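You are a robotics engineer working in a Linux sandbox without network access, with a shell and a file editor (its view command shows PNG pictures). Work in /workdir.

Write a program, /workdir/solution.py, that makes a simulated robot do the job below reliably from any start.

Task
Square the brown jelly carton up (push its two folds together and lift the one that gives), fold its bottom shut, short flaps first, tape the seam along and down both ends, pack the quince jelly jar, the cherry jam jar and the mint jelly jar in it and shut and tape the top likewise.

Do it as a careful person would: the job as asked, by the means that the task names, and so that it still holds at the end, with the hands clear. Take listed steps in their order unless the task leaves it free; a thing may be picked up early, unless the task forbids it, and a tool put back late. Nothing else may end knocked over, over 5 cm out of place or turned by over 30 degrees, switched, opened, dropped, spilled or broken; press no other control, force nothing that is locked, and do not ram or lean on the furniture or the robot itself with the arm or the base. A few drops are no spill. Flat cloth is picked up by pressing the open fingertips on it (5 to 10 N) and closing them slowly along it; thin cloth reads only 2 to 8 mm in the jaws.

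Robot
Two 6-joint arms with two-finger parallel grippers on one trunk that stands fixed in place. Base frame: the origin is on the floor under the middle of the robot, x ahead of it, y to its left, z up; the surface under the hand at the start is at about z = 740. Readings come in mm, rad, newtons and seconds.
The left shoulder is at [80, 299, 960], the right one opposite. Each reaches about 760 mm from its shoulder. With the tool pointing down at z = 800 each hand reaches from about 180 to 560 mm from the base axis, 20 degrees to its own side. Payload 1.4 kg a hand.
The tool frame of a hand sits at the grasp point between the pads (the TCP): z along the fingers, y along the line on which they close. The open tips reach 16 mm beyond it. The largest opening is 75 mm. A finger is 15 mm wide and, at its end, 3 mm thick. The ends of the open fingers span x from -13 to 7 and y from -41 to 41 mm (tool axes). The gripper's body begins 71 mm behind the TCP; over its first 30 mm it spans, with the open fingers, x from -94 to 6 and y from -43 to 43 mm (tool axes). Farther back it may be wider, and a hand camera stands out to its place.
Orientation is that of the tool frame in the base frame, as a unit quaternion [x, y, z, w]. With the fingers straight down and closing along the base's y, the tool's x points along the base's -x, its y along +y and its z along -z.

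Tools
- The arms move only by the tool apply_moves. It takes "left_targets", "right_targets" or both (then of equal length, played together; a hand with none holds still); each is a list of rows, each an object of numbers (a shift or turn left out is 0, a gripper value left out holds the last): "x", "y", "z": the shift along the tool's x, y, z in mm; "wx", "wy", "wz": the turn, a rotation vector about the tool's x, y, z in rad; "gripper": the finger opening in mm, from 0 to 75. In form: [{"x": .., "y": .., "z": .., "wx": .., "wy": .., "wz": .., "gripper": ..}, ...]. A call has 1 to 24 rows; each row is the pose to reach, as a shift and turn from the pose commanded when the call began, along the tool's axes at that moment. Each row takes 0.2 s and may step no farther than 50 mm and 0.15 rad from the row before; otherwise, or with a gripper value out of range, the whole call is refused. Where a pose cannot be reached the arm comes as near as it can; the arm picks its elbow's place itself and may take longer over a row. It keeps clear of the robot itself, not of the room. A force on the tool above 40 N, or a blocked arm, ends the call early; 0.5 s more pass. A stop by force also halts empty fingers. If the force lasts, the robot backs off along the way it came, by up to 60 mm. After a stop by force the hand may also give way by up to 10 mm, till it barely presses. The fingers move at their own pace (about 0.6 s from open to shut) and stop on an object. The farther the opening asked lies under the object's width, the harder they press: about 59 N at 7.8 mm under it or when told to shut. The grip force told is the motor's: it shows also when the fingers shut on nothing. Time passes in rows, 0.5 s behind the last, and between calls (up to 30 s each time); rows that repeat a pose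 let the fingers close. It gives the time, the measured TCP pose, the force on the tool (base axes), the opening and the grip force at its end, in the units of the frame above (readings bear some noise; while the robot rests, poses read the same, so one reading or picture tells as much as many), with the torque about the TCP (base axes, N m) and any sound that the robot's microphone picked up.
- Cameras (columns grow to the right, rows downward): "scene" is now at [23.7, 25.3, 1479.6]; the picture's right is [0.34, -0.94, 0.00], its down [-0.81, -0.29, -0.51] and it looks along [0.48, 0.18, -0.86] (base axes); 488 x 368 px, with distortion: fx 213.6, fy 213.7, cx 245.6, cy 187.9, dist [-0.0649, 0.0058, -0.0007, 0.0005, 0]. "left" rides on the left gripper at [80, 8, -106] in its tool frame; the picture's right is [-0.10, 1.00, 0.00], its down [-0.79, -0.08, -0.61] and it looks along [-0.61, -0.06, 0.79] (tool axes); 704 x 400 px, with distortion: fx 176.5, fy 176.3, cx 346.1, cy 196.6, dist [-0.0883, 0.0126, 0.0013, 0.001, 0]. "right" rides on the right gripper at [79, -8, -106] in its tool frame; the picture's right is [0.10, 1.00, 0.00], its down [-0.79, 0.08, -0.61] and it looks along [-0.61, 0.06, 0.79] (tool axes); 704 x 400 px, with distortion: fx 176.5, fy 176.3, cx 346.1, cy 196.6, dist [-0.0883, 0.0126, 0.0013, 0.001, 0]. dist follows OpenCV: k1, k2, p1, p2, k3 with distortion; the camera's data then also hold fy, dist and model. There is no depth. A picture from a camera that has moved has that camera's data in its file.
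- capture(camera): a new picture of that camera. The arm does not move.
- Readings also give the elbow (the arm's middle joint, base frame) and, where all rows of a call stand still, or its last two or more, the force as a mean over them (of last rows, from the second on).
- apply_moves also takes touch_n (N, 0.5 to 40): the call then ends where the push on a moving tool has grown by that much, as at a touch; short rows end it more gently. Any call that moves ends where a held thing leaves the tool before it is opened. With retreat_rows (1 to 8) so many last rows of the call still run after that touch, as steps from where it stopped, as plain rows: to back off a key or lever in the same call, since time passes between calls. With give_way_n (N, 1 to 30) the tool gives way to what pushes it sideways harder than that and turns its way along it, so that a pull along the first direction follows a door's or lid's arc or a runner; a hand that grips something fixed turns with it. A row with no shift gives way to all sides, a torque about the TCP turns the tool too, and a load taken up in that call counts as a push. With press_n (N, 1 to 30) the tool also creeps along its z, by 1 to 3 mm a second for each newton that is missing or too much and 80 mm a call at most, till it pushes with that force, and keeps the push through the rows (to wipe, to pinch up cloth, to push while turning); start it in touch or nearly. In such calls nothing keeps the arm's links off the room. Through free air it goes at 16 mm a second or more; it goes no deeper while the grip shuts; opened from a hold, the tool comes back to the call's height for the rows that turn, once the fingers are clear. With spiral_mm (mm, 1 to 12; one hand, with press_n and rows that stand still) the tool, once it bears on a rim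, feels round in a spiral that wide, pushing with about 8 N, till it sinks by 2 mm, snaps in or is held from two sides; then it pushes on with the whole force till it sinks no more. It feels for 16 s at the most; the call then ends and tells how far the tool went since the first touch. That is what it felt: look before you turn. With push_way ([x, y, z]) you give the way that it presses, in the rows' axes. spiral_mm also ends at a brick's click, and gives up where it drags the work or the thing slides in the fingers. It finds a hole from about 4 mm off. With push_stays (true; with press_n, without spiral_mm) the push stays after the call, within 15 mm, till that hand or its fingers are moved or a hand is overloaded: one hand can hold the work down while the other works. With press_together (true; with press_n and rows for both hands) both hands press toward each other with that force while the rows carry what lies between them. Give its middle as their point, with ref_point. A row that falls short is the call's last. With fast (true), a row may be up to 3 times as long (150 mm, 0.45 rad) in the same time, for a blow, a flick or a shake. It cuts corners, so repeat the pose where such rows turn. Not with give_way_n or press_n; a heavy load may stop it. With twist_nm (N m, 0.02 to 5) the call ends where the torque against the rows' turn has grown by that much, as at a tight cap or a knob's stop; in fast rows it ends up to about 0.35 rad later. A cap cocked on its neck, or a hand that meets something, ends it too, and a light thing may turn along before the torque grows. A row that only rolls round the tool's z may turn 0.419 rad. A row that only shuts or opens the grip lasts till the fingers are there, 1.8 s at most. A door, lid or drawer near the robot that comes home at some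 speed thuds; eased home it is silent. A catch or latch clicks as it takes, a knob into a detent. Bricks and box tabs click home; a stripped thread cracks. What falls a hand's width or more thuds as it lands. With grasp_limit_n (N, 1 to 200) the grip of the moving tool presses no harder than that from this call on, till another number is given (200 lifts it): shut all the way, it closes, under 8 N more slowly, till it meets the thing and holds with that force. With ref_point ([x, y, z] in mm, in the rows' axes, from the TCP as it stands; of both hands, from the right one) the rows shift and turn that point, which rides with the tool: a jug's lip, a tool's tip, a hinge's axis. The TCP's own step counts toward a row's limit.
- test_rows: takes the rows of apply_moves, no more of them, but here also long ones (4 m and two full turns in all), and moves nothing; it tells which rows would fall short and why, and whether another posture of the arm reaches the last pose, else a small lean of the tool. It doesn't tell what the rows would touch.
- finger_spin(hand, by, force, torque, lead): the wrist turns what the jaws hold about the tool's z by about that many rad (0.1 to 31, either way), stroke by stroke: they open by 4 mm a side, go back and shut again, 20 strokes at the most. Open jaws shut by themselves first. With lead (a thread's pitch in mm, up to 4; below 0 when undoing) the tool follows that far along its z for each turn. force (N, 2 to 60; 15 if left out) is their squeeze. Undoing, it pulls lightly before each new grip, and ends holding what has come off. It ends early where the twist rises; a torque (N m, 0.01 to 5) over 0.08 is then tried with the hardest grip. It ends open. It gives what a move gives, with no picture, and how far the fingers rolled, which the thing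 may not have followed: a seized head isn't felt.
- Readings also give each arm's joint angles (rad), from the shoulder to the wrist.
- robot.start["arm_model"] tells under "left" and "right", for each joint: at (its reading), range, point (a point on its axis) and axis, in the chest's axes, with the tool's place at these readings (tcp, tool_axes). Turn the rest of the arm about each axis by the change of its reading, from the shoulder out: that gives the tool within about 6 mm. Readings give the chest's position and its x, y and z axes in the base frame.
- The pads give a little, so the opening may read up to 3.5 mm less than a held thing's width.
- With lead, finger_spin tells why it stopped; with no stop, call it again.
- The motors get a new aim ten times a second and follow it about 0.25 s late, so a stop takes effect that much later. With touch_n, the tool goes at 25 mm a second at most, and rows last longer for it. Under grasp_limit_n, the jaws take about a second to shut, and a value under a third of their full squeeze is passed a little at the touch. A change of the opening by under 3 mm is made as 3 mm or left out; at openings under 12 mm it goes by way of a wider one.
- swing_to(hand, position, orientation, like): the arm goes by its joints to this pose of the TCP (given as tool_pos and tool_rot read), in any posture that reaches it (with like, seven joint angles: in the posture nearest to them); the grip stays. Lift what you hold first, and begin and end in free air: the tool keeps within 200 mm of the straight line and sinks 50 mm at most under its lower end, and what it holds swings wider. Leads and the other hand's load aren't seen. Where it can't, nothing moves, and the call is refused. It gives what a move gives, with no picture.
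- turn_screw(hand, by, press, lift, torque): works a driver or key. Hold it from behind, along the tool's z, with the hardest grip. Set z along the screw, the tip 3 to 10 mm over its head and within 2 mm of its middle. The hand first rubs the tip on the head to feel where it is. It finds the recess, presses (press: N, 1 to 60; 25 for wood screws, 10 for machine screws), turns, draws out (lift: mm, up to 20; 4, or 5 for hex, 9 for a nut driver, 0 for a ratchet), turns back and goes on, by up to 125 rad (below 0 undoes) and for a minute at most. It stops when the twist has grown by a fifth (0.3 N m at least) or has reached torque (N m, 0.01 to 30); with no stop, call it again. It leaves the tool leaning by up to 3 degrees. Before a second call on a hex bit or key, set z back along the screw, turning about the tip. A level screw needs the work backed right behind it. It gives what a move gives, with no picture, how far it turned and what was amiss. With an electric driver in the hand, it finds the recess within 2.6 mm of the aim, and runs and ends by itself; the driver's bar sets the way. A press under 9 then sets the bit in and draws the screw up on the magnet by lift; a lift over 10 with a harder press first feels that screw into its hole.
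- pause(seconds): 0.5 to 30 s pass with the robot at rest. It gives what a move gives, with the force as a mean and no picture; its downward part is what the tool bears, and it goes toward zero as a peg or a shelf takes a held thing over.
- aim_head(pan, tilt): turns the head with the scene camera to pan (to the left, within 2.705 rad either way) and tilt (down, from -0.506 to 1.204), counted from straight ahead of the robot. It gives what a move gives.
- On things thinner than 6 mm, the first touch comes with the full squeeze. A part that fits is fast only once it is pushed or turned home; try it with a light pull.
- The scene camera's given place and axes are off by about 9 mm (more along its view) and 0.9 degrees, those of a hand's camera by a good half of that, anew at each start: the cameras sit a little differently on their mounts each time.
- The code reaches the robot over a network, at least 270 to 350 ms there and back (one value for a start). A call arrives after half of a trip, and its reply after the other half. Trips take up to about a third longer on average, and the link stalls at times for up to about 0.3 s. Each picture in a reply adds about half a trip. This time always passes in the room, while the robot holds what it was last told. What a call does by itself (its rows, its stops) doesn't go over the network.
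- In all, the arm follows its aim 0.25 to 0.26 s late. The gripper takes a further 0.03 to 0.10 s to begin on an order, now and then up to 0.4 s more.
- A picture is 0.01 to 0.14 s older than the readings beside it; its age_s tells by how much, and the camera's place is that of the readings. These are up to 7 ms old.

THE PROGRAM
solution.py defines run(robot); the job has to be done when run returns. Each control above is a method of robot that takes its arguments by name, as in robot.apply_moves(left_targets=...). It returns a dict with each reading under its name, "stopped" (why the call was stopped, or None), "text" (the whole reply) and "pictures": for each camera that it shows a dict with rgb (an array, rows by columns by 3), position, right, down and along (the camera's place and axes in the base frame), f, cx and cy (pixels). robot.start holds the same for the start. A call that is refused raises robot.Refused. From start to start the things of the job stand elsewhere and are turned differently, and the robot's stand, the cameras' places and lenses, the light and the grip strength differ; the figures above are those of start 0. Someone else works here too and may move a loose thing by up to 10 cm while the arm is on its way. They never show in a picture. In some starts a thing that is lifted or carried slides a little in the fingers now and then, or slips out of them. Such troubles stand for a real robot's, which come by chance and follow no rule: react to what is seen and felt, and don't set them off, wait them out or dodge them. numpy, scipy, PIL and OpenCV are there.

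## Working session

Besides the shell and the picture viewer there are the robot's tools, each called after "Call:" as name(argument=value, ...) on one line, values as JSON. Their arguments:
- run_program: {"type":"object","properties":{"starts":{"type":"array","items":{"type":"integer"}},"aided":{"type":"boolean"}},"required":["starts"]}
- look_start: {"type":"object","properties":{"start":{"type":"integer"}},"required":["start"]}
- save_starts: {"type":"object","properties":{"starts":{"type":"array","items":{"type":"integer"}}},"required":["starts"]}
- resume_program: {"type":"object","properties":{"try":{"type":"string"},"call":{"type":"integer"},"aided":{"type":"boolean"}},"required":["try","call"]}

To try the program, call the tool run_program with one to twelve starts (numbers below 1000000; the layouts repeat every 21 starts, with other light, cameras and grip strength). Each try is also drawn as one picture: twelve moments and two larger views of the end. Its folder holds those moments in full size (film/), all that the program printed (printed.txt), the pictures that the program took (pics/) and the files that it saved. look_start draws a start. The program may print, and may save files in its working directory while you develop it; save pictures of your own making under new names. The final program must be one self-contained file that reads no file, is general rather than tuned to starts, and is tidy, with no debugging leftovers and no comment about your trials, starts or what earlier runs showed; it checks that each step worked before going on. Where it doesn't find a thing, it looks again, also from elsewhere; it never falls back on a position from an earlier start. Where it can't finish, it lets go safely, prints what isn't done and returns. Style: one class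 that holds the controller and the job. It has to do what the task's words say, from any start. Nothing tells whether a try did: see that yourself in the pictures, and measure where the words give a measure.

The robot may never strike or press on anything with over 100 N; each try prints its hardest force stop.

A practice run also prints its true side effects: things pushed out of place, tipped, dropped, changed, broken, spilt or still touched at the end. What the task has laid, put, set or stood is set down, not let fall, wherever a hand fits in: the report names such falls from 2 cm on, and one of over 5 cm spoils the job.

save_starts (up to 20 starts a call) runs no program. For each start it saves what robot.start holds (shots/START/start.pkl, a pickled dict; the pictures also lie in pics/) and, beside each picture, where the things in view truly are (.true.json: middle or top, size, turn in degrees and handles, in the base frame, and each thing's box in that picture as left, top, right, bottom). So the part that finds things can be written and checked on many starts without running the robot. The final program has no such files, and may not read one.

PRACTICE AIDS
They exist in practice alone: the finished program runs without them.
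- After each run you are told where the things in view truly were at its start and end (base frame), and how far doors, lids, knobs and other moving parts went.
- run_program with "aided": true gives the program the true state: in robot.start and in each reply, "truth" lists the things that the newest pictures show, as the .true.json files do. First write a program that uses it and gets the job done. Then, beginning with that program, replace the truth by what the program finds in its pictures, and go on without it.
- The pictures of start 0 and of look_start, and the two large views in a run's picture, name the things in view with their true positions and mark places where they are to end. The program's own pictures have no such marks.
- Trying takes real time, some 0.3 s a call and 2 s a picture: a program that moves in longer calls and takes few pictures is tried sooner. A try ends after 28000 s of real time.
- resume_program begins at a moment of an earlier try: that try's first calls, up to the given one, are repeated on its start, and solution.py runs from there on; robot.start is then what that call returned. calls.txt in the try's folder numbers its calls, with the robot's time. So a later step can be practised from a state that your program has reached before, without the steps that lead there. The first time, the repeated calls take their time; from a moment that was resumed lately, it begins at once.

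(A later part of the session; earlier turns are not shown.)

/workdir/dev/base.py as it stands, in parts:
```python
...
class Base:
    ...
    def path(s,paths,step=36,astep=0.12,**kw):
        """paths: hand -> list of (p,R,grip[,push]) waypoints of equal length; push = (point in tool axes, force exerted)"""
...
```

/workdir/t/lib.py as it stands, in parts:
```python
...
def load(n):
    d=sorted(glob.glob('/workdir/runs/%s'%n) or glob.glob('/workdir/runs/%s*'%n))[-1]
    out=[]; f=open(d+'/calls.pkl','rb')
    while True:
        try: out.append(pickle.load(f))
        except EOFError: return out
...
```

```bash
cd /workdir && cat src/d_job.py
```

```text
# ---------------------------------------------------------------- the job

PARK = {hand: Way(vec(280, 430 * SIDE[hand], 1000), leaning(EX, 0)) for hand in HANDS}
STAND_CORNER = vec(160, 432, 870)
HEAD_POLE = vec(*[(0, 0, z, 50) for z in range(900, 1500, 60)])
LEVERS = vec(450, 400, 350, 250, 200, 150)      # mm / rad, to compare the lengths of moves
FRICTION = vec(0.4, 0.5, 0.5, 0.2, 0.07, 0.07)  # N m, of the joints
GRID = plan_view(vec(500, 0), 1000, 10, TABLE)[50:170]
REACH = np.min([norm((GRID - FOOT[hand])[..., :2]) for hand in HANDS], 0)
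NEAR = np.abs(GRID[..., 1]) < np.minimum(565, 1000 - GRID[..., 0])     # the robot's own space, which is free of walls
AWKWARD = np.maximum(np.abs(REACH - 325) - 45, 0)   # how far a place is from the ring that is best reached
FOOTPRINT = vec((420, 210, 0), (420, -240, 0), (255, 77, 0), (255, -77, 0))  # of the work, which has to be on the table
SEARCH = [vec(x, y, TABLE) for x, y in ((480, -560), (480, 560), (600, -200), (600, 200), (300, 0))]
TAPING_GRIP = gun_grip(-50, 20, True)
# Each jar's place along and across the carton and the fingers' lean. One end stays free for its flap to dip into.
SLOTS = {'quince': (76, -23, 10), 'cherry': (46, 24, 4), 'mint': (-4, -18, 0)}
TRIES = 7
AJAR, SQUARE = 33, 78       # the walls' angle from which the jaws fit round a fold, and from which it counts as square
# The walls' angle, the push on the two folds, and the lifting fingertip's place up its wall and off it.
POP = [(6, 10), (6, 22), (8, 22), (10, 21), (15, 17), (22, 12), (32, 9), (45, 6, 148, 3), (55, 4, 145, 4),
       (70, 3, 140, 5), (80, 3, 139, 5), (90, 3, 138, 5)]
# Angle and push on the left and on the right short flap. They are bent well past level, as they spring back.
FOLD = [(a, push, a, push) for a, push in ((0, 0), (10, 2), (20, 4), (35, 5), (50, 5), (70, 5), (90, 5))]
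CREASE = {'stilted': [(a, 3.5, a, 3.5) for a in (110, 125, 140, 150)],
          'upright': [(98, 6, 100, 5)] + [(98, 12, a, 5) for a in (105, 120, 135, 148)]}
FLAP_GIVE = np.r_[15, 15, 4, np.zeros(9)]   # how much of a stroke a pinched flap may take up by bending
LEG = 47    # how far the tape goes down the ends
# The roller's place along the seam and above the carton, the gun's tilt, and its push along the seam and down.
TO_WALL = [(-150, -LEG, -8, 0, 0), (-140, -LEG, -8, 0, 0), (-132, -LEG, -8, 0, 0)]
FIRST_END = [(-125, -LEG, -8, 1, 0), (-125, -LEG, -8, 5, 0), (-125, -8, -3, 5, 0), (-125, -6, -3, 0, 0),
             (-128, 19, 0, 0, 0)]
SEAM = [(-48, 13, 5, 0, 5), (-20, 13, 12, 0, 5), (10, 13, 22, 0, 5), (50, 13, 35, 0, 5), (85, 13, 46, 0, 5),
        (106, 13, 52, 0, 5), (107, 13, 52, 0, 0), (110, 17, 54, 0, 0)]
OVER_EDGE = [(133, 15, 54, 0, 0), (133, -14, 54, 0, 0), (125, -14, 54, -1, 0)]
LAST_END = [(125, -14, 54, -5, 0), (125, -LEG, 54, -5, 0), (125, -LEG, 46, -5, 0), (125, -LEG, 40, -5, 0)]


def convex(cells):
    return cv2.fillConvexPoly(np.zeros(cells.shape, np.uint8), cv2.convexHull(np.argwhere(cells)[:, ::-1]), 1)


def depth_map(cells):
    """How far each cell of the map lies inside those marked."""
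    return 10 * cv2.distanceTransform(cells, cv2.DIST_L2, 5)


def failure(action, *arguments, **options):
    """Does something, and gives the error if it goes wrong."""
    try:
        action(*arguments, **options)
    except Exception as error:
        return error
    return None


class CartonPacker:
    """Controls the arms and does the job. A step that goes wrong raises RuntimeError and is begun again."""

    def __init__(self, robot):
        self.robot, self.reading = robot, robot.start
        self.random = np.random.default_rng(0)
        self.estimate, self.covariance = np.zeros(len(SPREAD)), np.diag(SPREAD ** 2)
        views = {name: make_view(picture) for name, picture in robot.start['pictures'].items()}
        self.casts = {name: colour_cast(view) for name, view in views.items()}
        self.mounts = {'scene': (NONE, np.eye(3))}
        for hand in HANDS:
            p, R = chain(hand, self.joints(hand))[:2]
            self.mounts[hand] = (views[hand].eye - p) @ R, R.T @ views[hand].axes
        self.held = dict.fromkeys(HANDS)
        self.command, self.goal, self.bias, self.in_step = {}, {}, {}, {}
        self.rest()
        self.stance, self.guesses, self.pictures = 'lying', [], {}
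        self.floor = JAR_TOP + 15
        self.table, self.air = np.zeros(NEAR.shape), depth_map(convex(NEAR))
        self.site = self.free = self.hidden = self.gun = self.gun_home = self.gun_stand = self.gun_room = None
        self.jars, self.handled, self.packed, self.tries, self.heard = {}, set(), {}, 0, ''

    # ------------------------------------------------------------ moving

    def joints(self, hand):
        return np.delete(self.reading[hand + '_joint angles'], 2).astype(float)

    def opening(self, hand):
        return self.reading[hand + '_grip_width']

    def errors(self, hand):
        return self.estimate[PARTS[hand]]

    def loads(self, hand):
        return self.held[hand].loads if self.held[hand] else []

    def balls(self, hand, q, opening):
        held = self.held[hand].balls if self.held[hand] else ()
        return arm_balls(true_chain(hand, self.errors(hand), q, self.loads(hand)), opening, held)

    def solve(self, hand, p, R, forces=()):
        return true_solve(hand, self.errors(hand), p, R, [*self.loads(hand), *forces])

    def rest(self, hands=HANDS):
        """Takes the measured poses for the commanded ones, as the robot does when it stops."""
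        for hand in hands:
            self.command[hand], self.bias[hand], self.in_step[hand] = self.joints(hand), np.zeros(6), False
            self.goal[hand] = Way(*true_chain(hand, self.errors(hand), self.joints(hand), self.loads(hand))[:2])

    def aim(self, hand, q, forces=()):
        """The command under which the soft joints come to these angles."""
        lag = torques(hand, q, [*self.loads(hand), *forces]) / STIFFNESS
        return np.clip(q - lag + self.bias[hand], LOWER + 0.01, UPPER - 0.01)

    def play(self, tracks, **options):
        """Runs through each hand's list of joint commands and openings."""
        rows, last = {hand: [] for hand in tracks}, dict(self.command)
        for points in zip(*tracks.values()):
            count = max(row_count(hand, last[hand], q) for hand, (q, _) in zip(tracks, points))
            for hand, (q, grip) in zip(tracks, points):
                rows[hand] += [(angles, grip) for angles in np.linspace(last[hand], q, count + 1)[1:]]
                last[hand] = q
        for first in range(0, max(map(len, rows.values())), 20):
            targets = {}
            for hand in rows:
                p0, R0 = chain(hand, self.command[hand])[:2]
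                targets[hand + '_targets'] = listed = []
                for self.command[hand], grip in rows[hand][first:first + 20]:
                    p, R = chain(hand, self.command[hand])[:2]
                    row = dict(zip(('x', 'y', 'z', 'wx', 'wy', 'wz'), np.r_[(p - p0) @ R0, rotvec(R0.T @ R)].tolist()))
                    listed.append(row if grip is None else dict(row, gripper=float(grip)))
            self.reading, self.pictures = self.robot.apply_moves(**targets, **options), {}
            self.heard += self.reading.get('heard') or ''
            if self.reading['stopped'] or 'out of reach' in self.reading['text']:
                self.rest(HANDS if self.reading['stopped'] else rows)
                raise RuntimeError(self.reading['stopped'] or 'a pose was out of reach')

    def move(self, *stages, step=36, swing=0.12, **options):
        """Moves in straight lines through stages, each of which gives a way for the same hands."""
        tracks, last = {hand: [] for hand in stages[0]}, self.goal
        for stage in stages:
            count = max(max(norm(way.p - last[hand].p) / step, angle_between(way.R, last[hand].R) / swing,
                            (norm(way.force) - norm(last[hand].force)) / 2.5, 1) for hand, way in stage.items())
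            for share, hand in product(np.linspace(0, 1, int(np.ceil(count)) + 1)[1:], stage):
                p, R, forces = between(last[hand], stage[hand], share)
                q, margin = self.solve(hand, p, R, forces)
                if margin < -0.1:
                    raise RuntimeError('a pose is out of reach')
                tracks[hand].append((self.aim(hand, q, forces), stage[hand].grip))
            last = stage
        self.goal.update(last)
        self.play(tracks, **options)

    def follow(self, hand, *ways, **options):
        self.move(*[{hand: way} for way in ways], **options)

    def wait(self, seconds):
        self.reading = self.robot.pause(seconds=seconds)

    def settle(self, hand):
        """Takes out most of the lag that friction has left."""
        self.bias[hand] += 0.7 * (self.solve(hand, *self.goal[hand][:2])[0] - self.joints(hand))
        self.follow(hand, self.goal[hand])

    def felt(self, hand, point=TIP):
        """Where a point of the hand is, given the force on it that the joints' lag shows."""
        q, loads = self.joints(hand), self.loads(hand)
        torque = STIFFNESS * (q - self.command[hand]) - torques(hand, q, loads)
        slopes = np.array([torques(hand, q, [(point, axis)]) / FRICTION for axis in np.eye(3)])
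        force = np.linalg.lstsq(slopes.T, torque / FRICTION, rcond=None)[0]
        p, R = true_chain(hand, self.errors(hand), q, [*loads, (point, force)])[:2]
        return p + R @ point

    # ------------------------------------------------------------ finding a free path

    def things(self, *skip):
        """Balls that cover the loose things on the table."""
        balls = {name: jar_balls(at, 44) for name, at in self.jars.items()}
        if self.gun:
            balls['gun'] = gun_balls(*self.gun)
        return np.concatenate([HEAD_POLE] + [balls[name] for name in balls if not {name, 'all'} & set(skip)])

    def clearance(self, hand, q, opening, skip=None):
        """The least distance from the arm at these joint angles to anything else."""
        centres, radii = self.balls(hand, q, opening)
        other = np.column_stack(self.balls(OTHER[hand], self.joints(OTHER[hand]), self.opening(OTHER[hand])))
        x, y, z = np.moveaxis(centres, -1, 0)
        gaps = [z - self.floor, ball_distance(self.things(skip), centres), ball_distance(other, centres) - 10]
        if skip not in ('carton', 'all'):
            gaps.append(panel_distance(self.panels(), centres))
        # There may be walls anywhere beyond the table.
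        ahead = centres + np.maximum(400 - x, 0)[..., None] * EX
        gaps.append(np.maximum(self.on_map(self.air, centres), self.on_map(self.table, ahead)))
        gaps = np.min(gaps, 0) - radii
        base = norm(np.maximum(np.stack([x, np.abs(y), z], -1) - STAND_CORNER, 0)) - radii
        own = norm(centres[..., :-8, None, :] - centres[..., None, -3:, :]) - radii[:-8, None] - radii[-3:]
        return np.min([gaps.min(-1), base[..., :-4].min(-1), own.min((-1, -2))], 0)

    def room(self, hand, options, skip=None):
        """For each list of ways, how far it keeps from things and, at 100 mm a rad, from the joints' limits."""
        q, margin = self.solve(hand, *(np.array([[way[k] for way in ways] for ways in options]) for k in (0, 1)))
        room = 100 * margin.min(1)
        if (near := room > -10).any():
            room[near] = np.minimum(room[near], 2 * self.clearance(hand, q[near], options[0][0].grip, skip).min(1) + 10)
        return room

    def route(self, hand, start, end, opening):
        """Joint angles to pass through from start to end: the shortest free path among nodes scattered near both."""
        ends = np.array([start, end])
        p, R = chain(hand, ends)[:2]
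        near = np.minimum(self.clearance(hand, ends, opening), 15) - 3
        nodes = [ends, [solve(hand, *PARK[hand][:2])[0]]]
        for up, back, out in product((0, 60, 130), (0, 70), (0, 120)):
            nodes.append(solve(hand, p + up * UP - back * R[..., 2] + out * SIDE[hand] * EY, R)[0])
        nodes = np.concatenate(nodes)
        swung = np.c_[nodes[np.arange(len(nodes)) % 2 ^ 1, 0], nodes[:, 1:]]
        nodes = np.r_[nodes, swung, np.tile(nodes, (4, 1)) + self.random.normal(0, 0.25, (4 * len(nodes), 6))]

        def free(q):
            away = norm(((q[:, None] - ends) * LEVERS))
            return self.clearance(hand, q, opening) > np.minimum((near + 0.1 * away).min(1), 15)

        usable = free(nodes) & (nodes > LOWER + 0.05).all(1) & (nodes < UPPER - 0.05).all(1) & (nodes[:, 2] > 0.45)
        nodes = np.r_[ends, nodes[2:][usable[2:]]]
        lengths, checked = norm((nodes[:, None] - nodes) * LEVERS) + 60, set()
        for _ in range(1500):
            before, path = dijkstra(lengths, indices=0, return_predecessors=True)[1], [1]
            while path[0] > 0:
                path.insert(0, before[path[0]])
            if path[0] < 0:
                break
            for a, b in set(zip(path, path[1:])) - checked:
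                if not free(np.linspace(nodes[a], nodes[b], int(lengths[a, b] / 20))).all():
                    lengths[a, b] = lengths[b, a] = np.inf
                    break
                checked.add((a, b))
            else:
                return nodes[path[1:]]
        raise RuntimeError('there is no free path')

    def travel(self, hand, way):
        """Goes through free air to a way."""
        start = self.solve(hand, *self.goal[hand][:2])[0]
        end, margin = self.solve(hand, way.p, way.R)
        if margin < -0.1:
            raise RuntimeError('a pose is out of reach')
        nodes = self.route(hand, start, end, max(self.opening(hand), way.grip or 0))
        self.goal[hand], self.bias[hand] = way, np.zeros(6)
        self.play({hand: [(self.aim(hand, q), way.grip) for q in nodes]})

    def renew(self, hand):
        """Gives the robot the commanded pose anew, if a stop has left it uncertain."""
        if not self.in_step[hand]:
            p, R = chain(hand, self.command[hand])[:2]
            self.reading = self.robot.swing_to(hand=hand, position=p.tolist(),
                                               orientation=Rotation.from_matrix(R).as_quat().tolist(),
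                                               like=list(self.reading[hand + '_joint angles']))
            self.in_step[hand] = True

    def park(self, *hands):
        for hand in hands or HANDS:
            if norm(self.goal[hand].p - PARK[hand].p) > 1:
                self.travel(hand, PARK[hand])
            self.renew(hand)

    # ------------------------------------------------------------ holding things

    def close_on(self, hand, way, squeeze):
        self.follow(hand, run_up(way)[1], step=15)
        self.settle(hand)
        self.follow(hand, way, step=11)
        if norm(self.felt(hand, NONE) - way.p) > 18:
            raise RuntimeError('something blocks the fingers')
        self.follow(hand, *[way._replace(grip=0)] * 2, grasp_limit_n=squeeze)

    def pick(self, hand, way, squeeze, width, balls, weight, balance):
        """Goes to a grip, closes on a thing of the given width and lifts it."""
        self.close_on(hand, way, squeeze)
        if abs(self.opening(hand) - width) > 5:
            raise RuntimeError('the grip missed')
        self.held[hand] = SimpleNamespace(origin=way, balls=np.c_[(balls[:, :3] - way.p) @ way.R, balls[:, 3]],
                                          loads=[((balance - way.p) @ way.R, -weight * UP)])
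        self.follow(hand, backed(way._replace(grip=None), 35), step=15)
        if self.reading[hand + '_finger_force'] < 10:
            raise RuntimeError('the grip gives way')

    def release(self, hand, way):
        """Lets the held thing down the last bit of the way and opens."""
        self.follow(hand, backed(way._replace(grip=None), 14), step=15)
        self.held[hand].loads = []
        self.follow(hand, way._replace(grip=None), step=6)
        self.held[hand] = None
        self.follow(hand, way, way, grasp_limit_n=200)

    def put(self, hand, way):
        if norm(self.goal[hand].p - way.p) > 30:
            self.travel(hand, backed(way._replace(grip=None), 35))
        self.release(hand, way)
        self.follow(hand, run_up(way)[0])

    def withdraw(self):
        """Puts back what is held, and takes the hands off whatever they touch."""
        self.wait(1)
        for hand in HANDS:
            if self.opening(hand) < 10:
                self.held[hand] = None
        failure(self.move, raised(self.goal, 0))
        for hand in sorted(HANDS, key=lambda hand: self.held[hand] is not None):
            if self.held[hand]:
                failure(self.renew, hand)
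                self.put(hand, self.held[hand].origin)
            elif self.clearance(hand, self.joints(hand), self.opening(hand)) < 25:
                way = self.goal[hand]._replace(grip=min(75, self.opening(hand) + 15))
                away = [way for way in (backed(way, 10, 50), backed(way, 80, 50))
                        if self.solve(hand, *way[:2])[1] > -0.1]
                failure(self.follow, hand, way, *away, step=20, grasp_limit_n=200)
            if self.held[OTHER[hand]]:
                self.park(hand)
        self.park()

    # ------------------------------------------------------------ looking

    def look(self, name):
        """A camera's view; a new picture is taken if the robot has moved since the last."""
        if name not in self.pictures:
            if name != 'scene':
                self.wait(0.5)
            self.pictures[name] = view = make_view(self.robot.capture(camera=name)['pictures'][name], self.casts[name])
            view.name, view.told = name, (view.eye, view.axes)
            view.arms = {hand: (self.joints(hand), self.opening(hand)) for hand in HANDS}
            if name != 'scene':
                view.q, view.loads = self.joints(name), self.loads(name)
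        return self.placed(self.pictures[name])

    def placed(self, view):
        """The view with its camera, and the parts of the robot that may be in its way, as now calibrated."""
        view.mount = self.mounts[view.name]
        place_camera(view, self.estimate)
        balls = np.concatenate([np.column_stack(self.balls(hand, *view.arms[hand]))[:8 if hand == view.name else None]
                                for hand in HANDS])
        view.balls = balls[:, :3], balls[:, 3]
        return view

    def viewpoints(self, hand, target, count, direction=None, within=42):
        """Well spread ways from which the hand's camera sees the target, in an order that keeps the moves short."""
        q = self.random.uniform((-0.9, -0.3, 0.7, -1.35, 0.3, -1.85), (1.3, 1.1, 2.4, 1.35, 2.8, 1.85), (80000, 6))
        p, R = true_chain(hand, self.errors(hand), q)[:2]
        eye = p + R @ self.mounts[hand][0]
        rays = unit(target - eye)
        good = dot(rays, R[..., 2]) > cos(22 if direction is None else 40)
        good &= (eye[:, 2] > 920) & (norm(target - eye) < 480)
        if direction is not None:
            good &= (np.abs(dot(rays, R[..., 0]) + 0.12) < 0.15) & (rays @ direction > cos(within))
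        good &= (p[:, 2] > 880) & (SIDE[hand] * p[:, 1] > -120) & (norm(p[:, :2]) < 640)
        good[good] = self.clearance(hand, q[good], 75) > 25
        q, p, R, chosen, last = q[good], p[good], R[good], [0] if good.any() else [], self.joints(hand)
        while 0 < len(chosen) < count:
            chosen.append(norm(q[:, None] - q[chosen]).min(1).argmax())
        while chosen:
            k = chosen.pop(norm((q[chosen] - last) * LEVERS).argmin())
            last = q[k]
            yield Way(p[k], R[k], 75)

    def views(self, targets=()):
        """Views from the parked robot, and after them, for as long as more are asked for, from above the targets."""
        self.park()
        for name in ('scene', *HANDS):
            yield self.look(name)
        for target in targets:
            hand = 'left' if target[1] > 0 else 'right'
            self.park(OTHER[hand])
            for way in self.viewpoints(hand, level(target, TABLE), 2, -UP):
                self.travel(hand, way)
                yield self.look(hand)
                yield self.look('scene')

    @property
    def carton(self):
        return self.estimate[CARTON]

    def panels(self):
        return carton_panels(self.stance, self.carton)

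    def carton_frame(self):
        """The carton's middle, and the level directions along and across it."""
        return carton_middle(self.stance, self.carton), heading(self.carton[2]), heading(self.carton[2] + 90)

    def expect(self, stance, state):
        """Believes the carton to be in a new state. The old one stays a guess until it has been seen."""
        self.guesses.append((self.stance, self.carton))
        self.stance, self.estimate[CARTON] = stance, state

    def fit(self, view, stance, state):
        estimate, spread = self.estimate.copy(), np.zeros(len(SPREAD))
        estimate[CARTON], spread[CARTON] = state, np.r_[15, 15, 5, 5, np.full(8, 3)]
        if stance == 'lying' and state[WALL_ANGLE] < 5:
            estimate[CARTON[WALL_ANGLE]], spread[CARTON[WALL_ANGLE:]] = FLAT, 0
        estimate, _, share = refine(self.placed(view), stance, estimate, np.diag(spread ** 2))
        return share, stance, estimate[CARTON]

    def measure(self, view):
        """The best fit of the carton to a view, looked for farther off if it isn't where it is thought to be."""
        fits = [self.fit(view, self.stance, self.carton)]
        if fits[0][0] < 0.75:
            blob, turns = carton_blob(self.placed(view)), np.arange(-90, 90, 10)[:, None] * (np.arange(12) == 2)
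            for stance, state in [(self.stance, self.carton), *self.guesses]:
                laid = max((overlay(view, blob, stance, state + by) for by in turns), key=lambda found: found[0])[1]
                fits += [self.fit(view, stance, guess) for guess in (state, laid)]
        return max(fits, key=lambda fit: fit[0])

    def locate(self):
        """Measures the carton with the scene camera; failing that, with the hands parked and from elsewhere."""
        share, stance, state = self.measure(self.look('scene'))
        views = self.views([self.carton, *SEARCH])
        while share < 0.6:
            view = next(views, None)
            if view is None:
                raise RuntimeError('the carton is not to be seen')
            share, stance, state = self.measure(view)
        self.stance, self.estimate[CARTON], self.guesses = stance, state, []

    def confirm(self):
        """Makes sure that the carton has stayed put while the hands came."""
        share, _, state = self.measure(self.look('scene'))
        if share > 0.65 and (norm(state[:2] - self.carton[:2]) > 8 or abs(state[2] - self.carton[2]) > 4):
            self.estimate[CARTON] = state
            raise RuntimeError('the carton has moved')

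    def find_flat_carton(self):
        self.park()
        self.reading, self.pictures = self.robot.aim_head(pan=0, tilt=1.0), {}
        self.estimate[CARTON] = np.r_[450, 0, -90, FLAT, np.zeros(8)]
        self.locate()

    def orient(self):
        """Tells by its slots which way round the flat carton lies."""
        self.locate()
        view, turned = self.look('scene'), self.carton + 180 * (np.arange(12) == 2)
        if slot_depth(view, turned) > slot_depth(view, self.carton):
            self.estimate[CARTON] = turned
            self.locate()

    def calibrate(self):
        """Finds the errors of arms and cameras from many views of the flat carton."""
        for hand in HANDS:
            self.orient()
            views = [self.look('scene')]
            for way in self.viewpoints(hand, carton_middle('lying', self.carton), 7):
                self.travel(hand, way)
                views.append(self.look(hand))
            self.park(hand)
            self.confirm()
            self.mounts[hand] = camera_mount(views[1:])
            before, covariance, fitting = self.estimate, self.covariance.copy(), 0
            covariance[CARTON] = covariance[:, CARTON] = 0
            covariance[CARTON[:3], CARTON[:3]] = vec(20, 20, 6) ** 2
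            for view in views:
                *update, share = refine(self.placed(view), 'lying', self.estimate, covariance)
                if share > 0.55:
                    (self.estimate, covariance), fitting = update, fitting + 1
            if fitting < 6:
                self.estimate = before
                raise RuntimeError('the views of the carton disagree')
            self.covariance = covariance
            self.follow(hand, PARK[hand])

    def on_map(self, image, points):
        cells = np.clip(np.round((points - GRID[0, 0])[..., :2] / 10).astype(int), 0, np.array(GRID.shape[:2]) - 1)
        return image[cells[..., 0], cells[..., 1]]

    def survey(self):
        """Maps the table, finds the things on it, and chooses the place for the work."""
        self.find_gun()
        scene, *others = self.views()
        self.hidden = ~in_sight(scene, GRID + 72 * UP)
        bare = np.any([bare_table(view, GRID) for view in (scene, *others)], 0)
        surely = np.where(in_sight(scene, GRID), bare_table(scene, GRID), bare).astype(np.uint8)
        covered = (panel_distance(self.panels(), GRID) < 30) | (ball_distance(self.things(), GRID + 25 * UP) < 40)
        wide = cv2.morphologyEx(surely, cv2.MORPH_OPEN, np.ones((5, 5), np.uint8))
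        labels = cv2.connectedComponents(wide | covered)[1]
        table = (surely > 0) & (labels == self.on_map(labels, level(self.carton, TABLE)))
        if table.sum() < 1000:
            raise RuntimeError('the table is not to be seen')
        self.table, self.air = depth_map(convex(table)), depth_map(convex(table | NEAR))
        self.find_jars()
        covered |= ball_distance(self.things(), GRID + 25 * UP) < 60
        self.free = depth_map(convex(table) & (bare | covered))
        shifts = plan_view(NONE, 20, 10, 0).reshape(-1, 3)
        overhang = np.maximum(30 - self.on_map(self.table, shifts[:, None] + FOOTPRINT), 0).sum(1)
        self.site = shifts[np.argmin(3 * overhang + norm(shifts))]
        self.floor, self.gun_home = TABLE, self.gun

    def find_jars(self):
        """Finds the jars that aren't packed; tells them apart at first by colour, later by where they last were."""
        names, views, finds, groups = [name for name in SLOTS if name not in self.packed], [], [], []
        fallen = None

        def known(group):
            return any(norm(group[0].at - at) < 25 for name, at in self.jars.items() if name not in self.handled)

        def sure(group):
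            return known(group) or len(views) >= 3 and lid_rise(group) > -20

        def missing():
            return [name for name, at in self.jars.items() if all(norm(place - at) > 25 for place in places)]

        def targets():
            for spot in [self.jars[name] for name in missing()] + SEARCH:
                yield from [fallen.at] if fallen else [group[0].at for group in groups if not sure(group)][:1]
                yield spot

        if not names:
            return
        for view in self.views(targets()):
            views.append(view)
            finds += [jar for jar in find_jars(view, vec(480, 0), 700) if jar.slant < 2.3
                      and max(self.on_map(self.table, jar.at + vec([0], [35]) * EX)) > 15
                      and panel_distance(self.panels(), jar.at - 30 * UP) > 24 and self.place_in_carton(jar.at) is None]
            groups, left = [], sorted(finds, key=lambda jar: jar.slant)
            while left:
                groups.append([jar for jar in left if norm(jar.at - left[0].at) < 35])
                left = [jar for jar in left if norm(jar.at - left[0].at) >= 35]
            groups.sort(key=lambda group: (known(group), sure(group), max(jar.score for jar in group)), reverse=True)
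            places = [group[0].at for group in groups[:len(names)] if sure(group)]
            if len(places) == len(names):
                break
            fallen = self.jars and len(views) >= 3 and self.find_fallen_jar(views, places)
            if fallen and fallen.sure and len(views) >= 6:
                self.right_jar(min(missing(), key=lambda name: norm(self.jars[name] - fallen.at)), fallen)
                return self.find_jars()
        else:
            raise RuntimeError('a jar is not to be seen')
        groups, places = groups[:len(names)], np.array(places)
        if self.jars:
            costs = norm(np.array([self.jars[name] for name in names])[:, None] - places)
        else:
            green, orange = np.array([np.median([(jar.green, jar.orange) for jar in group], 0) for group in groups]).T
            costs = np.array([-orange, 0 * orange, -1e4 * green])
        self.jars, self.handled = dict(zip(names, places[linear_sum_assignment(costs)[1]])), set()
        self.park()

    def find_fallen_jar(self, views, standing):
        places = GRID[(self.table > 0) & (REACH < 720)] + 27 * UP
        places[:, 2] += 9 * (panel_distance(self.panels(), places) < 26) * (self.carton[WALL_ANGLE] < 5)
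        others = np.concatenate([self.things(*SLOTS), *[jar_balls(at, 44) for at in standing]])
        return find_lying_jar(views, self.panels(), places[ball_distance(others, places) > 10])

    def find_gun(self):
        for view in self.views([self.gun[0], *SEARCH] if self.gun else SEARCH):
            gun = find_gun(view, vec(550, -250), 600)
            if gun and in_sight(view, gun_balls(*gun)[:, :3]).mean() > 0.8:
                self.gun = gun
                return self.park()
        raise RuntimeError('the tape gun is not to be seen')

    def take_stock(self):
        """Finds everything again, and clears away jars that stand in the way."""
        self.park()
        self.locate()
        self.find_jars()
        self.find_gun()
        self.clear_jars()
```

```bash
cd /workdir && cat src/c_ways.py && grep -n "^== 8" -A70 runs/089_start156/log.txt | cut -c1-260 | head -130
```

```text
# ---------------------------------------------------------------- ways of the hands

def fingertip(tip, R, grip=0, force=NONE):
    return Way(tip - 16 * R[:, 2], R, grip, force)


def leaning(toward, slope):
    """Tool axes that lean toward a level direction, with the camera behind and the jaws side by side."""
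    return frame(lean(toward, slope), cross(UP, toward))


def edgewise(toward, slope, camera):
    """Tool axes that lean toward a level direction, with the camera beside and one jaw over the other."""
    return frame(lean(toward, slope), cross(lean(toward, slope), camera))


def backed(way, up, back=0):
    """The way raised and drawn back along the fingers, without its force."""
    return way._replace(p=way.p + up * UP - back * way.R[:, 2], force=NONE)


def run_up(way):
    """The ways through which the hand comes to a grip."""
    return [backed(way, 35, 65), backed(way, 0, 52)]


def raised(ways, up, back=0):
    return {hand: backed(way, up, back) for hand, way in ways.items()}


def dragging(start, end):
    """The end of a stroke that presses down, with the pull that friction calls for."""
    return end._replace(force=end.force - 0.35 * end.force[2] * unit(end.p - start.p))


def between(start, end, share):
    """The pose and the forces on the hand part of the way from one way to another."""
    R = start.R @ rodrigues(share * rotvec(start.R.T @ end.R))
    forces = [(start.point, (share - 1) * start.force), (end.point, -share * end.force)]
    return start.p + share * (end.p - start.p), R, forces


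def row_count(hand, start, end):
    """How many rows a straight move of the joints needs."""
    p, R = chain(hand, np.linspace(start, end, 13))[:2]
    shift, swing = norm(np.diff(p, axis=0)).max(), angle_between(R[1:], R[:-1]).max()
    return max(1, int(np.ceil(12 * max(shift / 45, swing / 0.135))))


def clamp(middle, inward, reach, roll, tilt, grip, force=0):
    """Both hands pointing at each other across the carton, rolled about that line and tilted off it."""
    down, ways = turn(inward, -roll) @ -UP, {}
    for hand in HANDS:
        push = SIDE[hand] * inward
        z = push * cos(tilt) + down * sin(tilt)
        ways[hand] = fingertip(middle - reach * push, frame(z, cross(z, down)), grip, force * push)
    return ways


def hinged(hinge, inward, angle, radius, out=0):
    """A fingertip's place on the outside of a flap, the direction up the flap, and that out of it."""
    along, outward = UP * cos(angle) + inward * sin(angle), UP * sin(angle) - inward * cos(angle)
    return hinge + radius * along + (3.5 + out) * outward, along, outward


def gun_grip(place, slope, camera_ahead):
    """A hold on the handle, in the gun's own axes."""
    return Way(vec(place, HANDLE[1], -5), frame(lean(EX, slope), -EY if camera_ahead else EY), 60)


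def on_gun(at, axes, grip):
    return grip._replace(p=at + axes @ grip.p, R=axes @ grip.R)


def gun_carries(start, end):
    """Plans for carrying the gun from one pose to another, one for each hold on its handle."""
    plans = []
    for place, slope, camera_ahead in product((-50, -75, -100, -125), (-15, -8, 0, 15, 30, 38, 45), (False, True)):
        # With the camera behind, the gripper's body has to lean away from the roll.
        if camera_ahead or slope >= np.interp(place, [-100, -75, -50], [-15, -8, 15]):
            ways = [on_gun(*pose, gun_grip(place, slope, camera_ahead)) for pose in (start, end)]
            plans.append(('right', abs(slope) / 5 - place / 10, [*ways, *run_up(ways[0]), *run_up(ways[1])]))
    return plans


def rolling_axes(along, tilt):
    """Axes of the gun when it stands on its roller, tilted toward the way that it goes."""
    x, y = lean(-along, tilt), UP * sin(tilt) - along * cos(tilt)
    return np.column_stack([x, y, cross(x, y)])


def jar_balls(at, radius=34):
    return vec(*[(*at[:2], TABLE + height, radius) for height in (20, 52)])


def gun_balls(at, axes):
    return np.c_[at + GUN_BALLS[:, :3] @ axes.T, GUN_BALLS[:, 3]]


def ball_distance(balls, points):
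    return (norm(points[..., None, :] - balls[:, :3]) - balls[:, 3]).min(-1)
72:== 8 turn it bottom up call 290 t=513 cpu=25
73-  #309 measure scene 0.90 lying [408.   -0.3 270.6  89. ] | true [413.9  -2.  818.8] 90.1 open 89 tilt 0 
74-TROUBLE #309 the carton has not turned ['stand_up:1730']
75-TROUBLE #331 the carton has not turned ['stand_up:1730']
76-TROUBLE #353 the carton has not turned ['stand_up:1730']
77-TROUBLE #375 the carton has not turned ['stand_up:1730']
78-  #386 gun [ 521. -578.  769.] 30 1 | blue[ 526 -590  769]y29
79-TROUBLE #397 the carton has not turned ['stand_up:1730']
80-  #408 gun [ 527. -582.  769.] 30 1 | blue[ 526 -590  769]y29
81-TROUBLE #419 the carton has not turned ['stand_up:1730']
82-TROUBLE #441 the carton has not turned ['stand_up:1730']
83-== END call 443 t=845
```

```bash
cd /workdir && cat t/lib.py; cat > tmp/c1.py <<'EOF'
import sys
sys.path.insert(0,'/workdir/t')
from lib import *
import numpy as np
np.set_printoptions(precision=1,suppress=True,linewidth=200)
calls=load(sys.argv[1])
a,b=int(sys.argv[2]),int(sys.argv[3])
for k in range(a,b):
    c=calls[k]
    print(k,type(c), [type(x) for x in c] if isinstance(c,(list,tuple)) else c.keys())
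    break
EOF
python3 tmp/c1.py 089_start156 291 309; sed -n 1,80p dev/hook.py
```

```text
import pickle,glob,sys,time
exec(open('/workdir/src/a_geometry.py').read()); exec(open('/workdir/src/b_vision.py').read())
np.set_printoptions(precision=1,suppress=True,linewidth=190)
def load(n):
    d=sorted(glob.glob('/workdir/runs/%s'%n) or glob.glob('/workdir/runs/%s*'%n))[-1]
    out=[]; f=open(d+'/calls.pkl','rb')
    while True:
        try: out.append(pickle.load(f))
        except EOFError: return out
def reading(r,h): return np.array(r[h+'_tool_pos']),Rotation.from_quat(r[h+'_tool_rot']).as_matrix()
def mounts(start):
    M={'scene':(NONE,np.eye(3)),'cast':{n:colour_cast(make_view(p)) for n,p in start['pictures'].items()}}
    for h in HANDS:
        v=make_view(start['pictures'][h]); p,R=reading(start,h); M[h]=(R.T@(v.eye-p),R.T@v.axes)
    return M
def view_of(pic,name,last,M,est):
    v=make_view(pic,M['cast'][name]); v.name=name; v.mount=M[name]; v.told=(v.eye,v.axes); v.loads=[]; v.rgb=pic['rgb']
    if name!='scene':
        R=v.axes@M[name][1].T; v.q=solve(name,v.eye-R@M[name][0],R)[0]
    place_camera(v,est); C=[];Rr=[]
    for h in HANDS:
        c,r=arm_balls(true_chain(h,est[PARTS[h]],solve(h,*reading(last,h))[0]),last[h+'_grip_width'])
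        if h==name: c,r=c[:8],r[:8]
        C.append(c);Rr.append(r)
    v.balls=(np.concatenate(C),np.concatenate(Rr)); return v
def truth_flat(r):
    for t in r.get('truth',[]):
        if t['name']=='brown jelly carton inside':
            return np.r_[(np.array(t['top'])+turn(UP,t['yaw'])@[75,44,0])[:2],t['yaw']]
def draw(v,panels,im=None,sc=2):
    im=cv2.resize(v.rgb[...,::-1].copy(),None,fx=sc,fy=sc,interpolation=cv2.INTER_CUBIC)
    rim,lift,pts,across,off=match_outline(v,panels,3)
    for p,o in zip(project(v,pts),off): cv2.circle(im,tuple(np.round((p+.5)*sc-.5).astype(int)),1,(0,255,0) if abs(o)<1.2 else (0,0,255),-1)
    return im
def sheet(ims,cols,name='/workdir/tmp/m.png'):
    h=max(i.shape[0] for i in ims); w=max(i.shape[1] for i in ims); M=np.zeros(((len(ims)+cols-1)//cols*h,cols*w,3),np.uint8)
    for k,i in enumerate(ims): M[k//cols*h:k//cols*h+i.shape[0],k%cols*w:k%cols*w+i.shape[1]]=i
    cv2.imwrite(name,M)
def truth_state(r,psi_hint=None):
    """stance, state from the truth; unknown flaps nan"""
    T={t['name'].replace('brown jelly carton ',''):t for t in r.get('truth',[])}
    a=[T[k]['now'] if k!='back wall' else 180-T[k]['now'] for k in('left wall','right wall','back wall') if k in T]
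    deg=a[0] if a else 90; e=vec(cos(deg),0,sin(deg)); mid={'front':-75*e,'right':110*EX,'back':75*e,'left':-110*EX}; A=[];B=[];fl=[]
    for k,m in mid.items():
        h=50.5 if k in('front','back') else 46.75
        if k+' wall' in T: A.append(m*1.015); B.append(T[k+' wall']['centre'])
        for e2,sg in(('bottom',-1),('top',1)):
            n='%s %s flap'%(k,e2)
            if n in T: A.append(m+sg*h*EY); B.append(T[n]['pivot']); fl.append((np.array(T[n]['pivot']),T[n]['now']))
    if 'brown jelly carton' in T: A.append(mid['front']); B.append(T['brown jelly carton']['centre'])
    if len(A)<3: return None,None
    A=np.array(A);B=np.array(B,float); R=Rotation.align_vectors(B-B.mean(0),A-A.mean(0))[0].as_matrix(); o=B.mean(0)-R@A.mean(0)
    if R[2,2]>.99: stance='lying'; psi=bearing(R[:,0])
    elif abs(R[2,1])>.99:
        stance='stilted' if o[2]>830 else 'upright'; psi=bearing(R[:,0])
        if psi_hint is not None: psi=psi_hint+wrap(psi-psi_hint,180)
        else: psi=psi%180 if psi%180>45 else psi%180+180
        if R[2,1]<0: deg=180-deg
    elif abs(R[2,0])>.99: stance='on end'; psi=bearing(R[:,1])-90
    else: return 'tilted',np.r_[o,deg]
    st=np.r_[o[:2],psi,deg,np.zeros(8)]; P=carton_panels(stance,st); hinge=P[4:,0]+P[4:,1]/2; st[4:]=np.nan
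    for p,now in fl: st[4+norm(hinge-p).argmin()]=now
    if abs(carton_middle(stance,st)[2]-o[2])>6: return 'lifted',np.r_[o,deg]
    return stance,st
import json
def start_views(cams=('scene','left','right')):
    for k in range(20):
        S=pickle.load(open('/workdir/shots/%d/start.pkl'%k,'rb')); M=mounts(S)
        for cam in cams:
            yield 's%d'%k,view_of(S['pictures'][cam],cam,S,M,np.zeros(54)),json.load(open('/workdir/shots/%d/pics/000_%s.true.json'%(k,cam)))['things']
def run_views(run,cams=('scene','left','right')):
    D=load(run); M=mounts(D[0][2])
    for name,kw,r in D:
        if 'left_tool_pos' in r: last=r
        if name=='capture' and kw['camera'] in cams: yield run,view_of(r['pictures'][kw['camera']],kw['camera'],last,M,np.zeros(54)),r['truth']
291 <class 'tuple'> [<class 'str'>, <class 'dict'>, <class 'dict'>]


import pickle, glob, os, traceback, time, json
import sys, types
sys.modules['waymod'] = types.ModuleType('waymod'); sys.modules['waymod'].Way = Way; Way.__module__ = 'waymod'
np.set_printoptions(precision=1, suppress=True, linewidth=200)
START = int(os.getcwd().split('start')[-1].split('_')[0]) if 'start' in os.getcwd() else -1


class Rec:
    def __init__(s, robot):
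        s._r = robot; s.start = robot.start; s.Refused = robot.Refused; s._f = open('calls.pkl', 'wb'); s.n = 0; s.truth = robot.start.get('truth', [])
        s._dump('start', {}, robot.start)
    def _dump(s, name, kw, r):
        pickle.dump((name, kw, r), s._f); s._f.flush()
    def __getattr__(s, name):
        def f(**kw):
            try: r = getattr(s._r, name)(**kw)
            except s.Refused as e:
                LOG('REFUSED', name, str(e)[:300]); raise
            s.n += 1; s._dump(name, kw, r)
            if 'truth' in r: s.truth = r['truth']
            extra = [l for l in r['text'].split('\n') if not l.startswith(('left_', 'right_', 'chest', 'head', 'clock', 'stops so far')) and 'joints allow' not in l and l.strip() and l.replace('rip', '').strip(', ') != 'heard:']
            if name != 'capture' and (extra or r.get('stopped')): LOG('   !! #%d' % s.n, name, str(r.get('stopped'))[:200], [e[:220] for e in extra])
            return r
        return f


LOGF = None; SEEN = {}
def LOG(*a): print(*a, file=LOGF, flush=True)


def true_state(things, psi_hint=None):
    T = {t['name'].replace('brown jelly carton ', ''): t for t in things}
    a = [T[k]['now'] if k != 'back wall' else 180 - T[k]['now'] for k in ('left wall', 'right wall', 'back wall') if k in T]
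    deg = a[0] if a else 90; e = vec(cos(deg), 0, sin(deg)); mid = {'front': -75 * e, 'right': 110 * EX, 'back': 75 * e, 'left': -110 * EX}; A = []; B = []; fl = []
    for k, m in mid.items():
        h = 50.5 if k in ('front', 'back') else 46.75
        if k + ' wall' in T: A.append(m * 1.015); B.append(T[k + ' wall']['centre'])
        for e2, sg in (('bottom', -1), ('top', 1)):
            n = '%s %s flap' % (k, e2)
            if n in T: A.append(m + sg * h * EY); B.append(T[n]['pivot']); fl.append('%s%s=%d' % (k[0], e2[0], T[n]['now']))
    if 'brown jelly carton' in T: A.append(mid['front']); B.append(T['brown jelly carton']['centre'])
    if len(A) < 3: return None
    A = np.array(A); B = np.array(B, float); R = Rotation.align_vectors(B - B.mean(0), A - A.mean(0))[0].as_matrix(); o = B.mean(0) - R @ A.mean(0)
    psi = bearing(R[:, 0]) if abs(R[2, 0]) < .9 else bearing(R[:, 1]) - 90
    if psi_hint is not None: psi = psi_hint + wrap(psi - psi_hint, 180)
    return o, psi, deg, np.degrees(np.arccos(np.abs(R[2]).max())), ' '.join(f for f in fl if not f.endswith('=0'))


def logging(f):
    def g(*a):
        r = f(*a); LOG('  ' + f.__name__, r); return r
    return g


taped, hub_shift = logging(taped), logging(hub_shift)


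class Dev(CartonPacker):
    heard = ""
    verbose = False
    def tr(self):
        t = true_state(self.robot.truth, self.carton[2])
        return 'true %s %.1f open %.0f tilt %.0f %s' % t if t else ''
    def tthings(self):
        return ' '.join('%s%s%s' % (t['name'].split()[0][:4], np.array(t['centre']).astype(int), ('t%d' % t['tilt'] if t.get('tilt') else '') + ('y%d' % t['yaw'] if 'gun' in t['name'] else '')) for t in self.robot.truth if 'jar' in t['name'] or 'gun' in t['name'])
    def once(self, text, key, value):
        old = SEEN.get(key); SEEN[key] = value
        if old is None or len(old) != len(value) or len(value) and np.abs(old - value).max() > 3: LOG('  #%d' % self.robot.n, text)
    def measure(self, view):
        f = super().measure(view)
        self.once('measure %s %.2f %s %s | %s' % (view.name, f[0], f[1], f[2][:4], self.tr()), 'm', np.r_[f[2][:4], 25 * f[0]]); return f
    def pop_open(self):
        fit = self.fit
        def logged(*a):
            f = fit(*a); LOG('  fit %.2f' % f[0], f[2][:4]); return f
        self.fit = logged
        try: super().pop_open()
        finally: del self.fit
```

```bash
cd /workdir && cat runs/089_start156/log.txt | cut -c1-220 | sed -n 1,72p; sed -n 285,312p runs/089_start156/calls.txt | cut -c1-220
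```

```text
== 0 find the carton call 0 t=0 cpu=1
  #6 measure scene 0.52 lying [ 532.6 -290.7 -126.     2. ] | true [ 510.8 -287.   747.7] -127.3 open 2 tilt 2 
  #8 measure left 0.77 lying [ 485.1 -278.7 -128.     2. ] | true [ 510.8 -287.   747.7] -127.3 open 2 tilt 2 
== 1 calibrate call 8 t=10 cpu=1
  #8 measure scene 0.52 lying [ 532.3 -290.6 -125.9    2. ] | true [ 510.8 -287.   747.7] -127.3 open 2 tilt 2 
  #8 measure left 0.77 lying [ 484.9 -279.8 -128.     2. ] | true [ 510.8 -287.   747.7] -127.3 open 2 tilt 2 
  #8 measure scene 0.60 lying [ 531.6 -291.4   53.3    2. ] | true [ 510.8 -287.   747.7] 52.7 open 2 tilt 2 
  #8 measure left 0.83 lying [ 481.5 -267.6   52.     2. ] | true [ 510.8 -287.   747.7] 52.7 open 2 tilt 2 
  #32 measure scene 0.59 lying [ 531.7 -291.7   53.2    2. ] | true [ 510.8 -287.   747.7] 52.7 open 2 tilt 2 
  #34 measure scene 0.94 lying [ 511.2 -274.    53.4    2. ] | true [ 510.8 -287.   747.7] 52.7 open 2 tilt 2 
  #34 measure scene 0.98 lying [ 511.9 -273.3  233.3    2. ] | true [ 510.8 -287.   747.7] 232.7 open 2 tilt 2 
== 2 find the jars and the tape gun call 60 t=113 cpu=6
  #69 gun [ 538. -694.  769.] 12 1 | blue[ 539 -706  769]y10
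  #74 jars quin[499.6  53. ] cher[ 306.2 -176. ] mint[ 293.6 -539. ] | quin[501  48 776] cher[ 308 -180  776] mint[ 299 -549  776] blue[ 539 -706  769]y10
  site [0. 0. 0.]
== 3 find a place for the tape gun call 74 t=128 cpu=7
    #75 r [ 346. -510.  987.] lag [-0.  1. -1.] true [ 510.9 -286.8  747. ] 232.8 open 2 tilt 2 
    #78 r [ 280. -430. 1000.] lag [ 0. -0.  0.] true [ 510.8 -286.8  747.7] 232.8 open 2 tilt 2 
== 4 make room call 78 t=138 cpu=9
  #79 measure scene 0.98 lying [ 505.2 -279.5  233.1    2. ] | true [ 510.8 -286.8  747.7] 232.8 open 2 tilt 2 
  #91 pick right [ 298.2 -175.1  785. ] z [0.0, 0.0, -1.0] | quin[501  48 776] cher[ 308 -180  776] mint[ 299 -549  776]
    width 52.8
  #97 release right [ 240. -440.  785.] width 52.8
  #105 pick right [491.1  55.4 789. ] z [0.27, 0.21, -0.94] | quin[501  48 776] cher[ 245 -448  776] mint[ 299 -549  776]
    width 53.2
  #111 release right [ 400. -520.  789.] width 53.2
  #125 measure scene 0.99 lying [423.7 -25.7 233.5   2. ] | true [428.5 -31.  747.7] 233.2 open 2 tilt 3 
  #133 jars quin[ 849.5 -302. ] cher[ 237.9 -441.8] mint[ 292.9 -538.5] | quin[ 400 -525  776] cher[ 245 -448  776] mint[ 299 -549  776] blue[ 539 -706  769]y10
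  #152 measure scene 0.96 lying [414.1 -19.3 268.4   2. ] | true [418.6 -25.  747. ] 268.1 open 2 tilt 1 
  #156 gun [ 534. -694.  769.] 10 1 | blue[ 539 -706  769]y10
== 5 lay the tape gun ready call 156 t=273 cpu=15
  #160 pick right [ 437.4 -726.7  764. ] z [0.7, 0.12, -0.71] | quin[ 400 -525  776] cher[ 245 -448  776] mint[ 299 -549  776] blue[ 539 -706  769]y10
    width 21.7
  #166 release right [ 442.1 -645.2  764. ] width 21.7
  #186 gun [ 523. -580.  769.] 30 1 | blue[ 526 -590  769]y29
== 6 calibrate there call 186 t=324 cpu=18
== 7 square the carton up call 242 t=433 cpu=21
  #243 jars quin[ 847.  -300.2] cher[ 240.8 -442.2] mint[ 294.4 -541.4] | quin[ 400 -525  776] cher[ 245 -448  776] mint[ 299 -549  776] blue[ 526 -590  769]y29
    #248 r [ 372. -480. 1033.] lag [-1.  0. -1.] true [417.8 -25.4 737.1] 267.6 open 2 tilt 6 
    #251 r [ 280. -430. 1000.] lag [-1.  0.  1.] true [418.7 -25.  746.1] 268.1 open 2 tilt 1 
  #251 gun [ 526. -582.  769.] 32 1 | blue[ 526 -590  769]y29
    #257 r [ 438. -449.  959.] lag [-2.  1.  3.] true [418.7 -25.2 747.3] 268.1 open 2 tilt 1 
    #261 r [ 280. -430. 1000.] lag [ 1. -0.  2.] true [418.7 -25.  746.1] 268.1 open 2 tilt 1 
  #261 gun [ 523. -581.  769.] 30 1 | blue[ 526 -590  769]y29
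    #262 l [416. 183. 798.] lag [-0.  2.  3.] true [418.7 -25.2 746.2] 268.1 open 2 tilt 0 
    #263 r [ 407. -244.  798.] lag [-2. -1.  2.] true [418.7 -25.2 746.2] 268.1 open 2 tilt 0 
  fit 0.96 [411.  -22.2 268.8   2. ]
    #265 l [416. 183. 753.] lag [-2.  1.  3.] r [ 407. -244.  753.] lag [-3. -2. -1.] true [418.7 -25.2 746.2] 268.1 open 2 tilt 0 
    #266 l [416. 183. 753.] lag [-2.  1.  2.] r [ 407. -244.  758.] lag [-3. -1. -3.] true [418.7 -25.2 746.2] 268.1 open 2 tilt 0 
    #267 l [416. 183. 753.] lag [-2.  1.  2.] r [ 407. -236.  758.] lag [-2. -0. -1.] true [418.7 -25.2 746.2] 268.1 open 2 tilt 0 
    #268 l [416. 183. 753.] lag [-2.  1.  2.] r [ 407. -229.  758.] lag [-4. -1. -3.] true [418.7 -25.2 746.2] 268.1 open 2 tilt 0 
    #269 l [416. 183. 753.] lag [-2.  1.  2.] r [ 407. -223.  759.] lag [-3. -2. -2.] true [418.7 -25.2 746.2] 268.1 open 2 tilt 0 
    #270 l [416. 183. 753.] lag [-2.  1.  2.] r [ 407. -220.  759.] lag [-2. -1. -2.] true [418.7 -25.2 746.2] 268.1 open 2 tilt 0 
    #271 l [416. 183. 753.] lag [-2.  1.  2.] r [ 407. -217.  759.] lag [-2. -1. -2.] true [418.7 -25.2 746.2] 268.1 open 2 tilt 0 
    #272 l [416. 183. 753.] lag [-2.  1.  2.] r [ 407. -214.  759.] lag [-2. -2. -2.] true [418.8 -24.7 746.2] 268.1 open 2 tilt 0 
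    #273 l [416. 183. 753.] lag [-2.  1.  2.] r [ 407. -211.  759.] lag [-1. -2. -3.] true [418.8 -22.1 746.2] 268.0 open 2 tilt 0 
    #274 l [416. 183. 753.] lag [-2.  1.  2.] r [ 407. -208.  759.] lag [-2. -2. -3.] true [418.8 -18.9 746.2] 268.0 open 2 tilt 0 
    #275 l [416. 183. 753.] lag [-2.  1.  2.] r [ 407. -205.  759.] lag [-1. -3. -3.] true [418.9 -16.7 746.2] 268.0 open 2 tilt 0 
    #276 l [416. 183. 753.] lag [-2.  1.  2.] r [ 407. -202.  759.] lag [-2. -5. -3.] true [419.  -15.7 746.2] 268.0 open 2 tilt 0 
    #277 l [416. 183. 753.] lag [-2.  1.  2.] r [ 407. -199.  760.] lag [-1. -7. -4.] true [419.  -15.6 746.2] 268.0 open 2 tilt 0 
    #278 l [413. 185. 756.] lag [-1. -1. -1.] r [ 407. -207.  760.] lag [-1.  1. -0.] true [419.2 -15.4 747.2] 268.1 open 2 tilt 0 
    #280 l [413. 185. 756.] lag [-1. -0. -1.] r [410. -61. 895.] lag [-2.  5. 10.] true [421.7  60.3 819.9] 268.1 open 91 tilt 1 
  fit 0.75 [415.8  63.6 268.5  88.9]
    #282 l [419. 191. 752.] lag [-7. -2.  1.] r [413. -53. 899.] lag [-2.  8. 16.] true [421.8  60.  819.2] 268.1 open 91 tilt 0 
    #283 r [414. -10. 897.] lag [-1.  9. 12.] true [422.5  81.2 816.6] 268.0 open 108 tilt 0 
    #284 l [424. 384. 827.] lag [-1. -1. -3.] true [422.5  81.4 815.6] 268.1 open 107 tilt 0 
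    #285 r [416.  68. 850.] lag [ 2.  1. 20.] true [423.6 112.7 796.6] 268.0 open 135 tilt 0 
    #287 r [412. -97. 933.] lag [-2. -0. -4.] true [420.4  16.5 818.8] 267.6 open 91 tilt 0 
    #288 l [ 280.  430. 1000.] lag [3. 1. 0.] true [420.3  15.2 818.6] 267.8 open 90 tilt 0 
    #289 r [ 280. -430. 1000.] lag [2. 1. 0.] true [420.3  15.2 818.6] 267.8 open 90 tilt 0 
  #290 measure scene 0.87 lying [414.3  18.4 267.9  88.5] | true [420.3  15.2 818.6] 267.8 open 90 tilt 0 
== 8 turn it bottom up call 290 t=513 cpu=25
285 501.3 s apply_moves
286 506.1 s pause
287 508.6 s apply_moves
288 510.6 s apply_moves
289 513.3 s apply_moves
290 513.7 s capture
291 515.8 s pause
292 516.1 s capture
293 517.8 s pause
294 518.1 s capture
295 521.0 s apply_moves
296 522.3 s pause
297 522.6 s capture
298 525.2 s apply_moves
299 530.1 s apply_moves
300 534.9 s apply_moves
301 535.2 s capture
302 538.1 s apply_moves
303 543.0 s apply_moves
304 544.8 s apply_moves
305 546.6 s apply_moves
306 548.5 s apply_moves
307 552.3 s apply_moves
308 556.2 s apply_moves
309 556.5 s capture
310 558.9 s pause
311 560.0 s apply_moves
312 560.3 s capture
```

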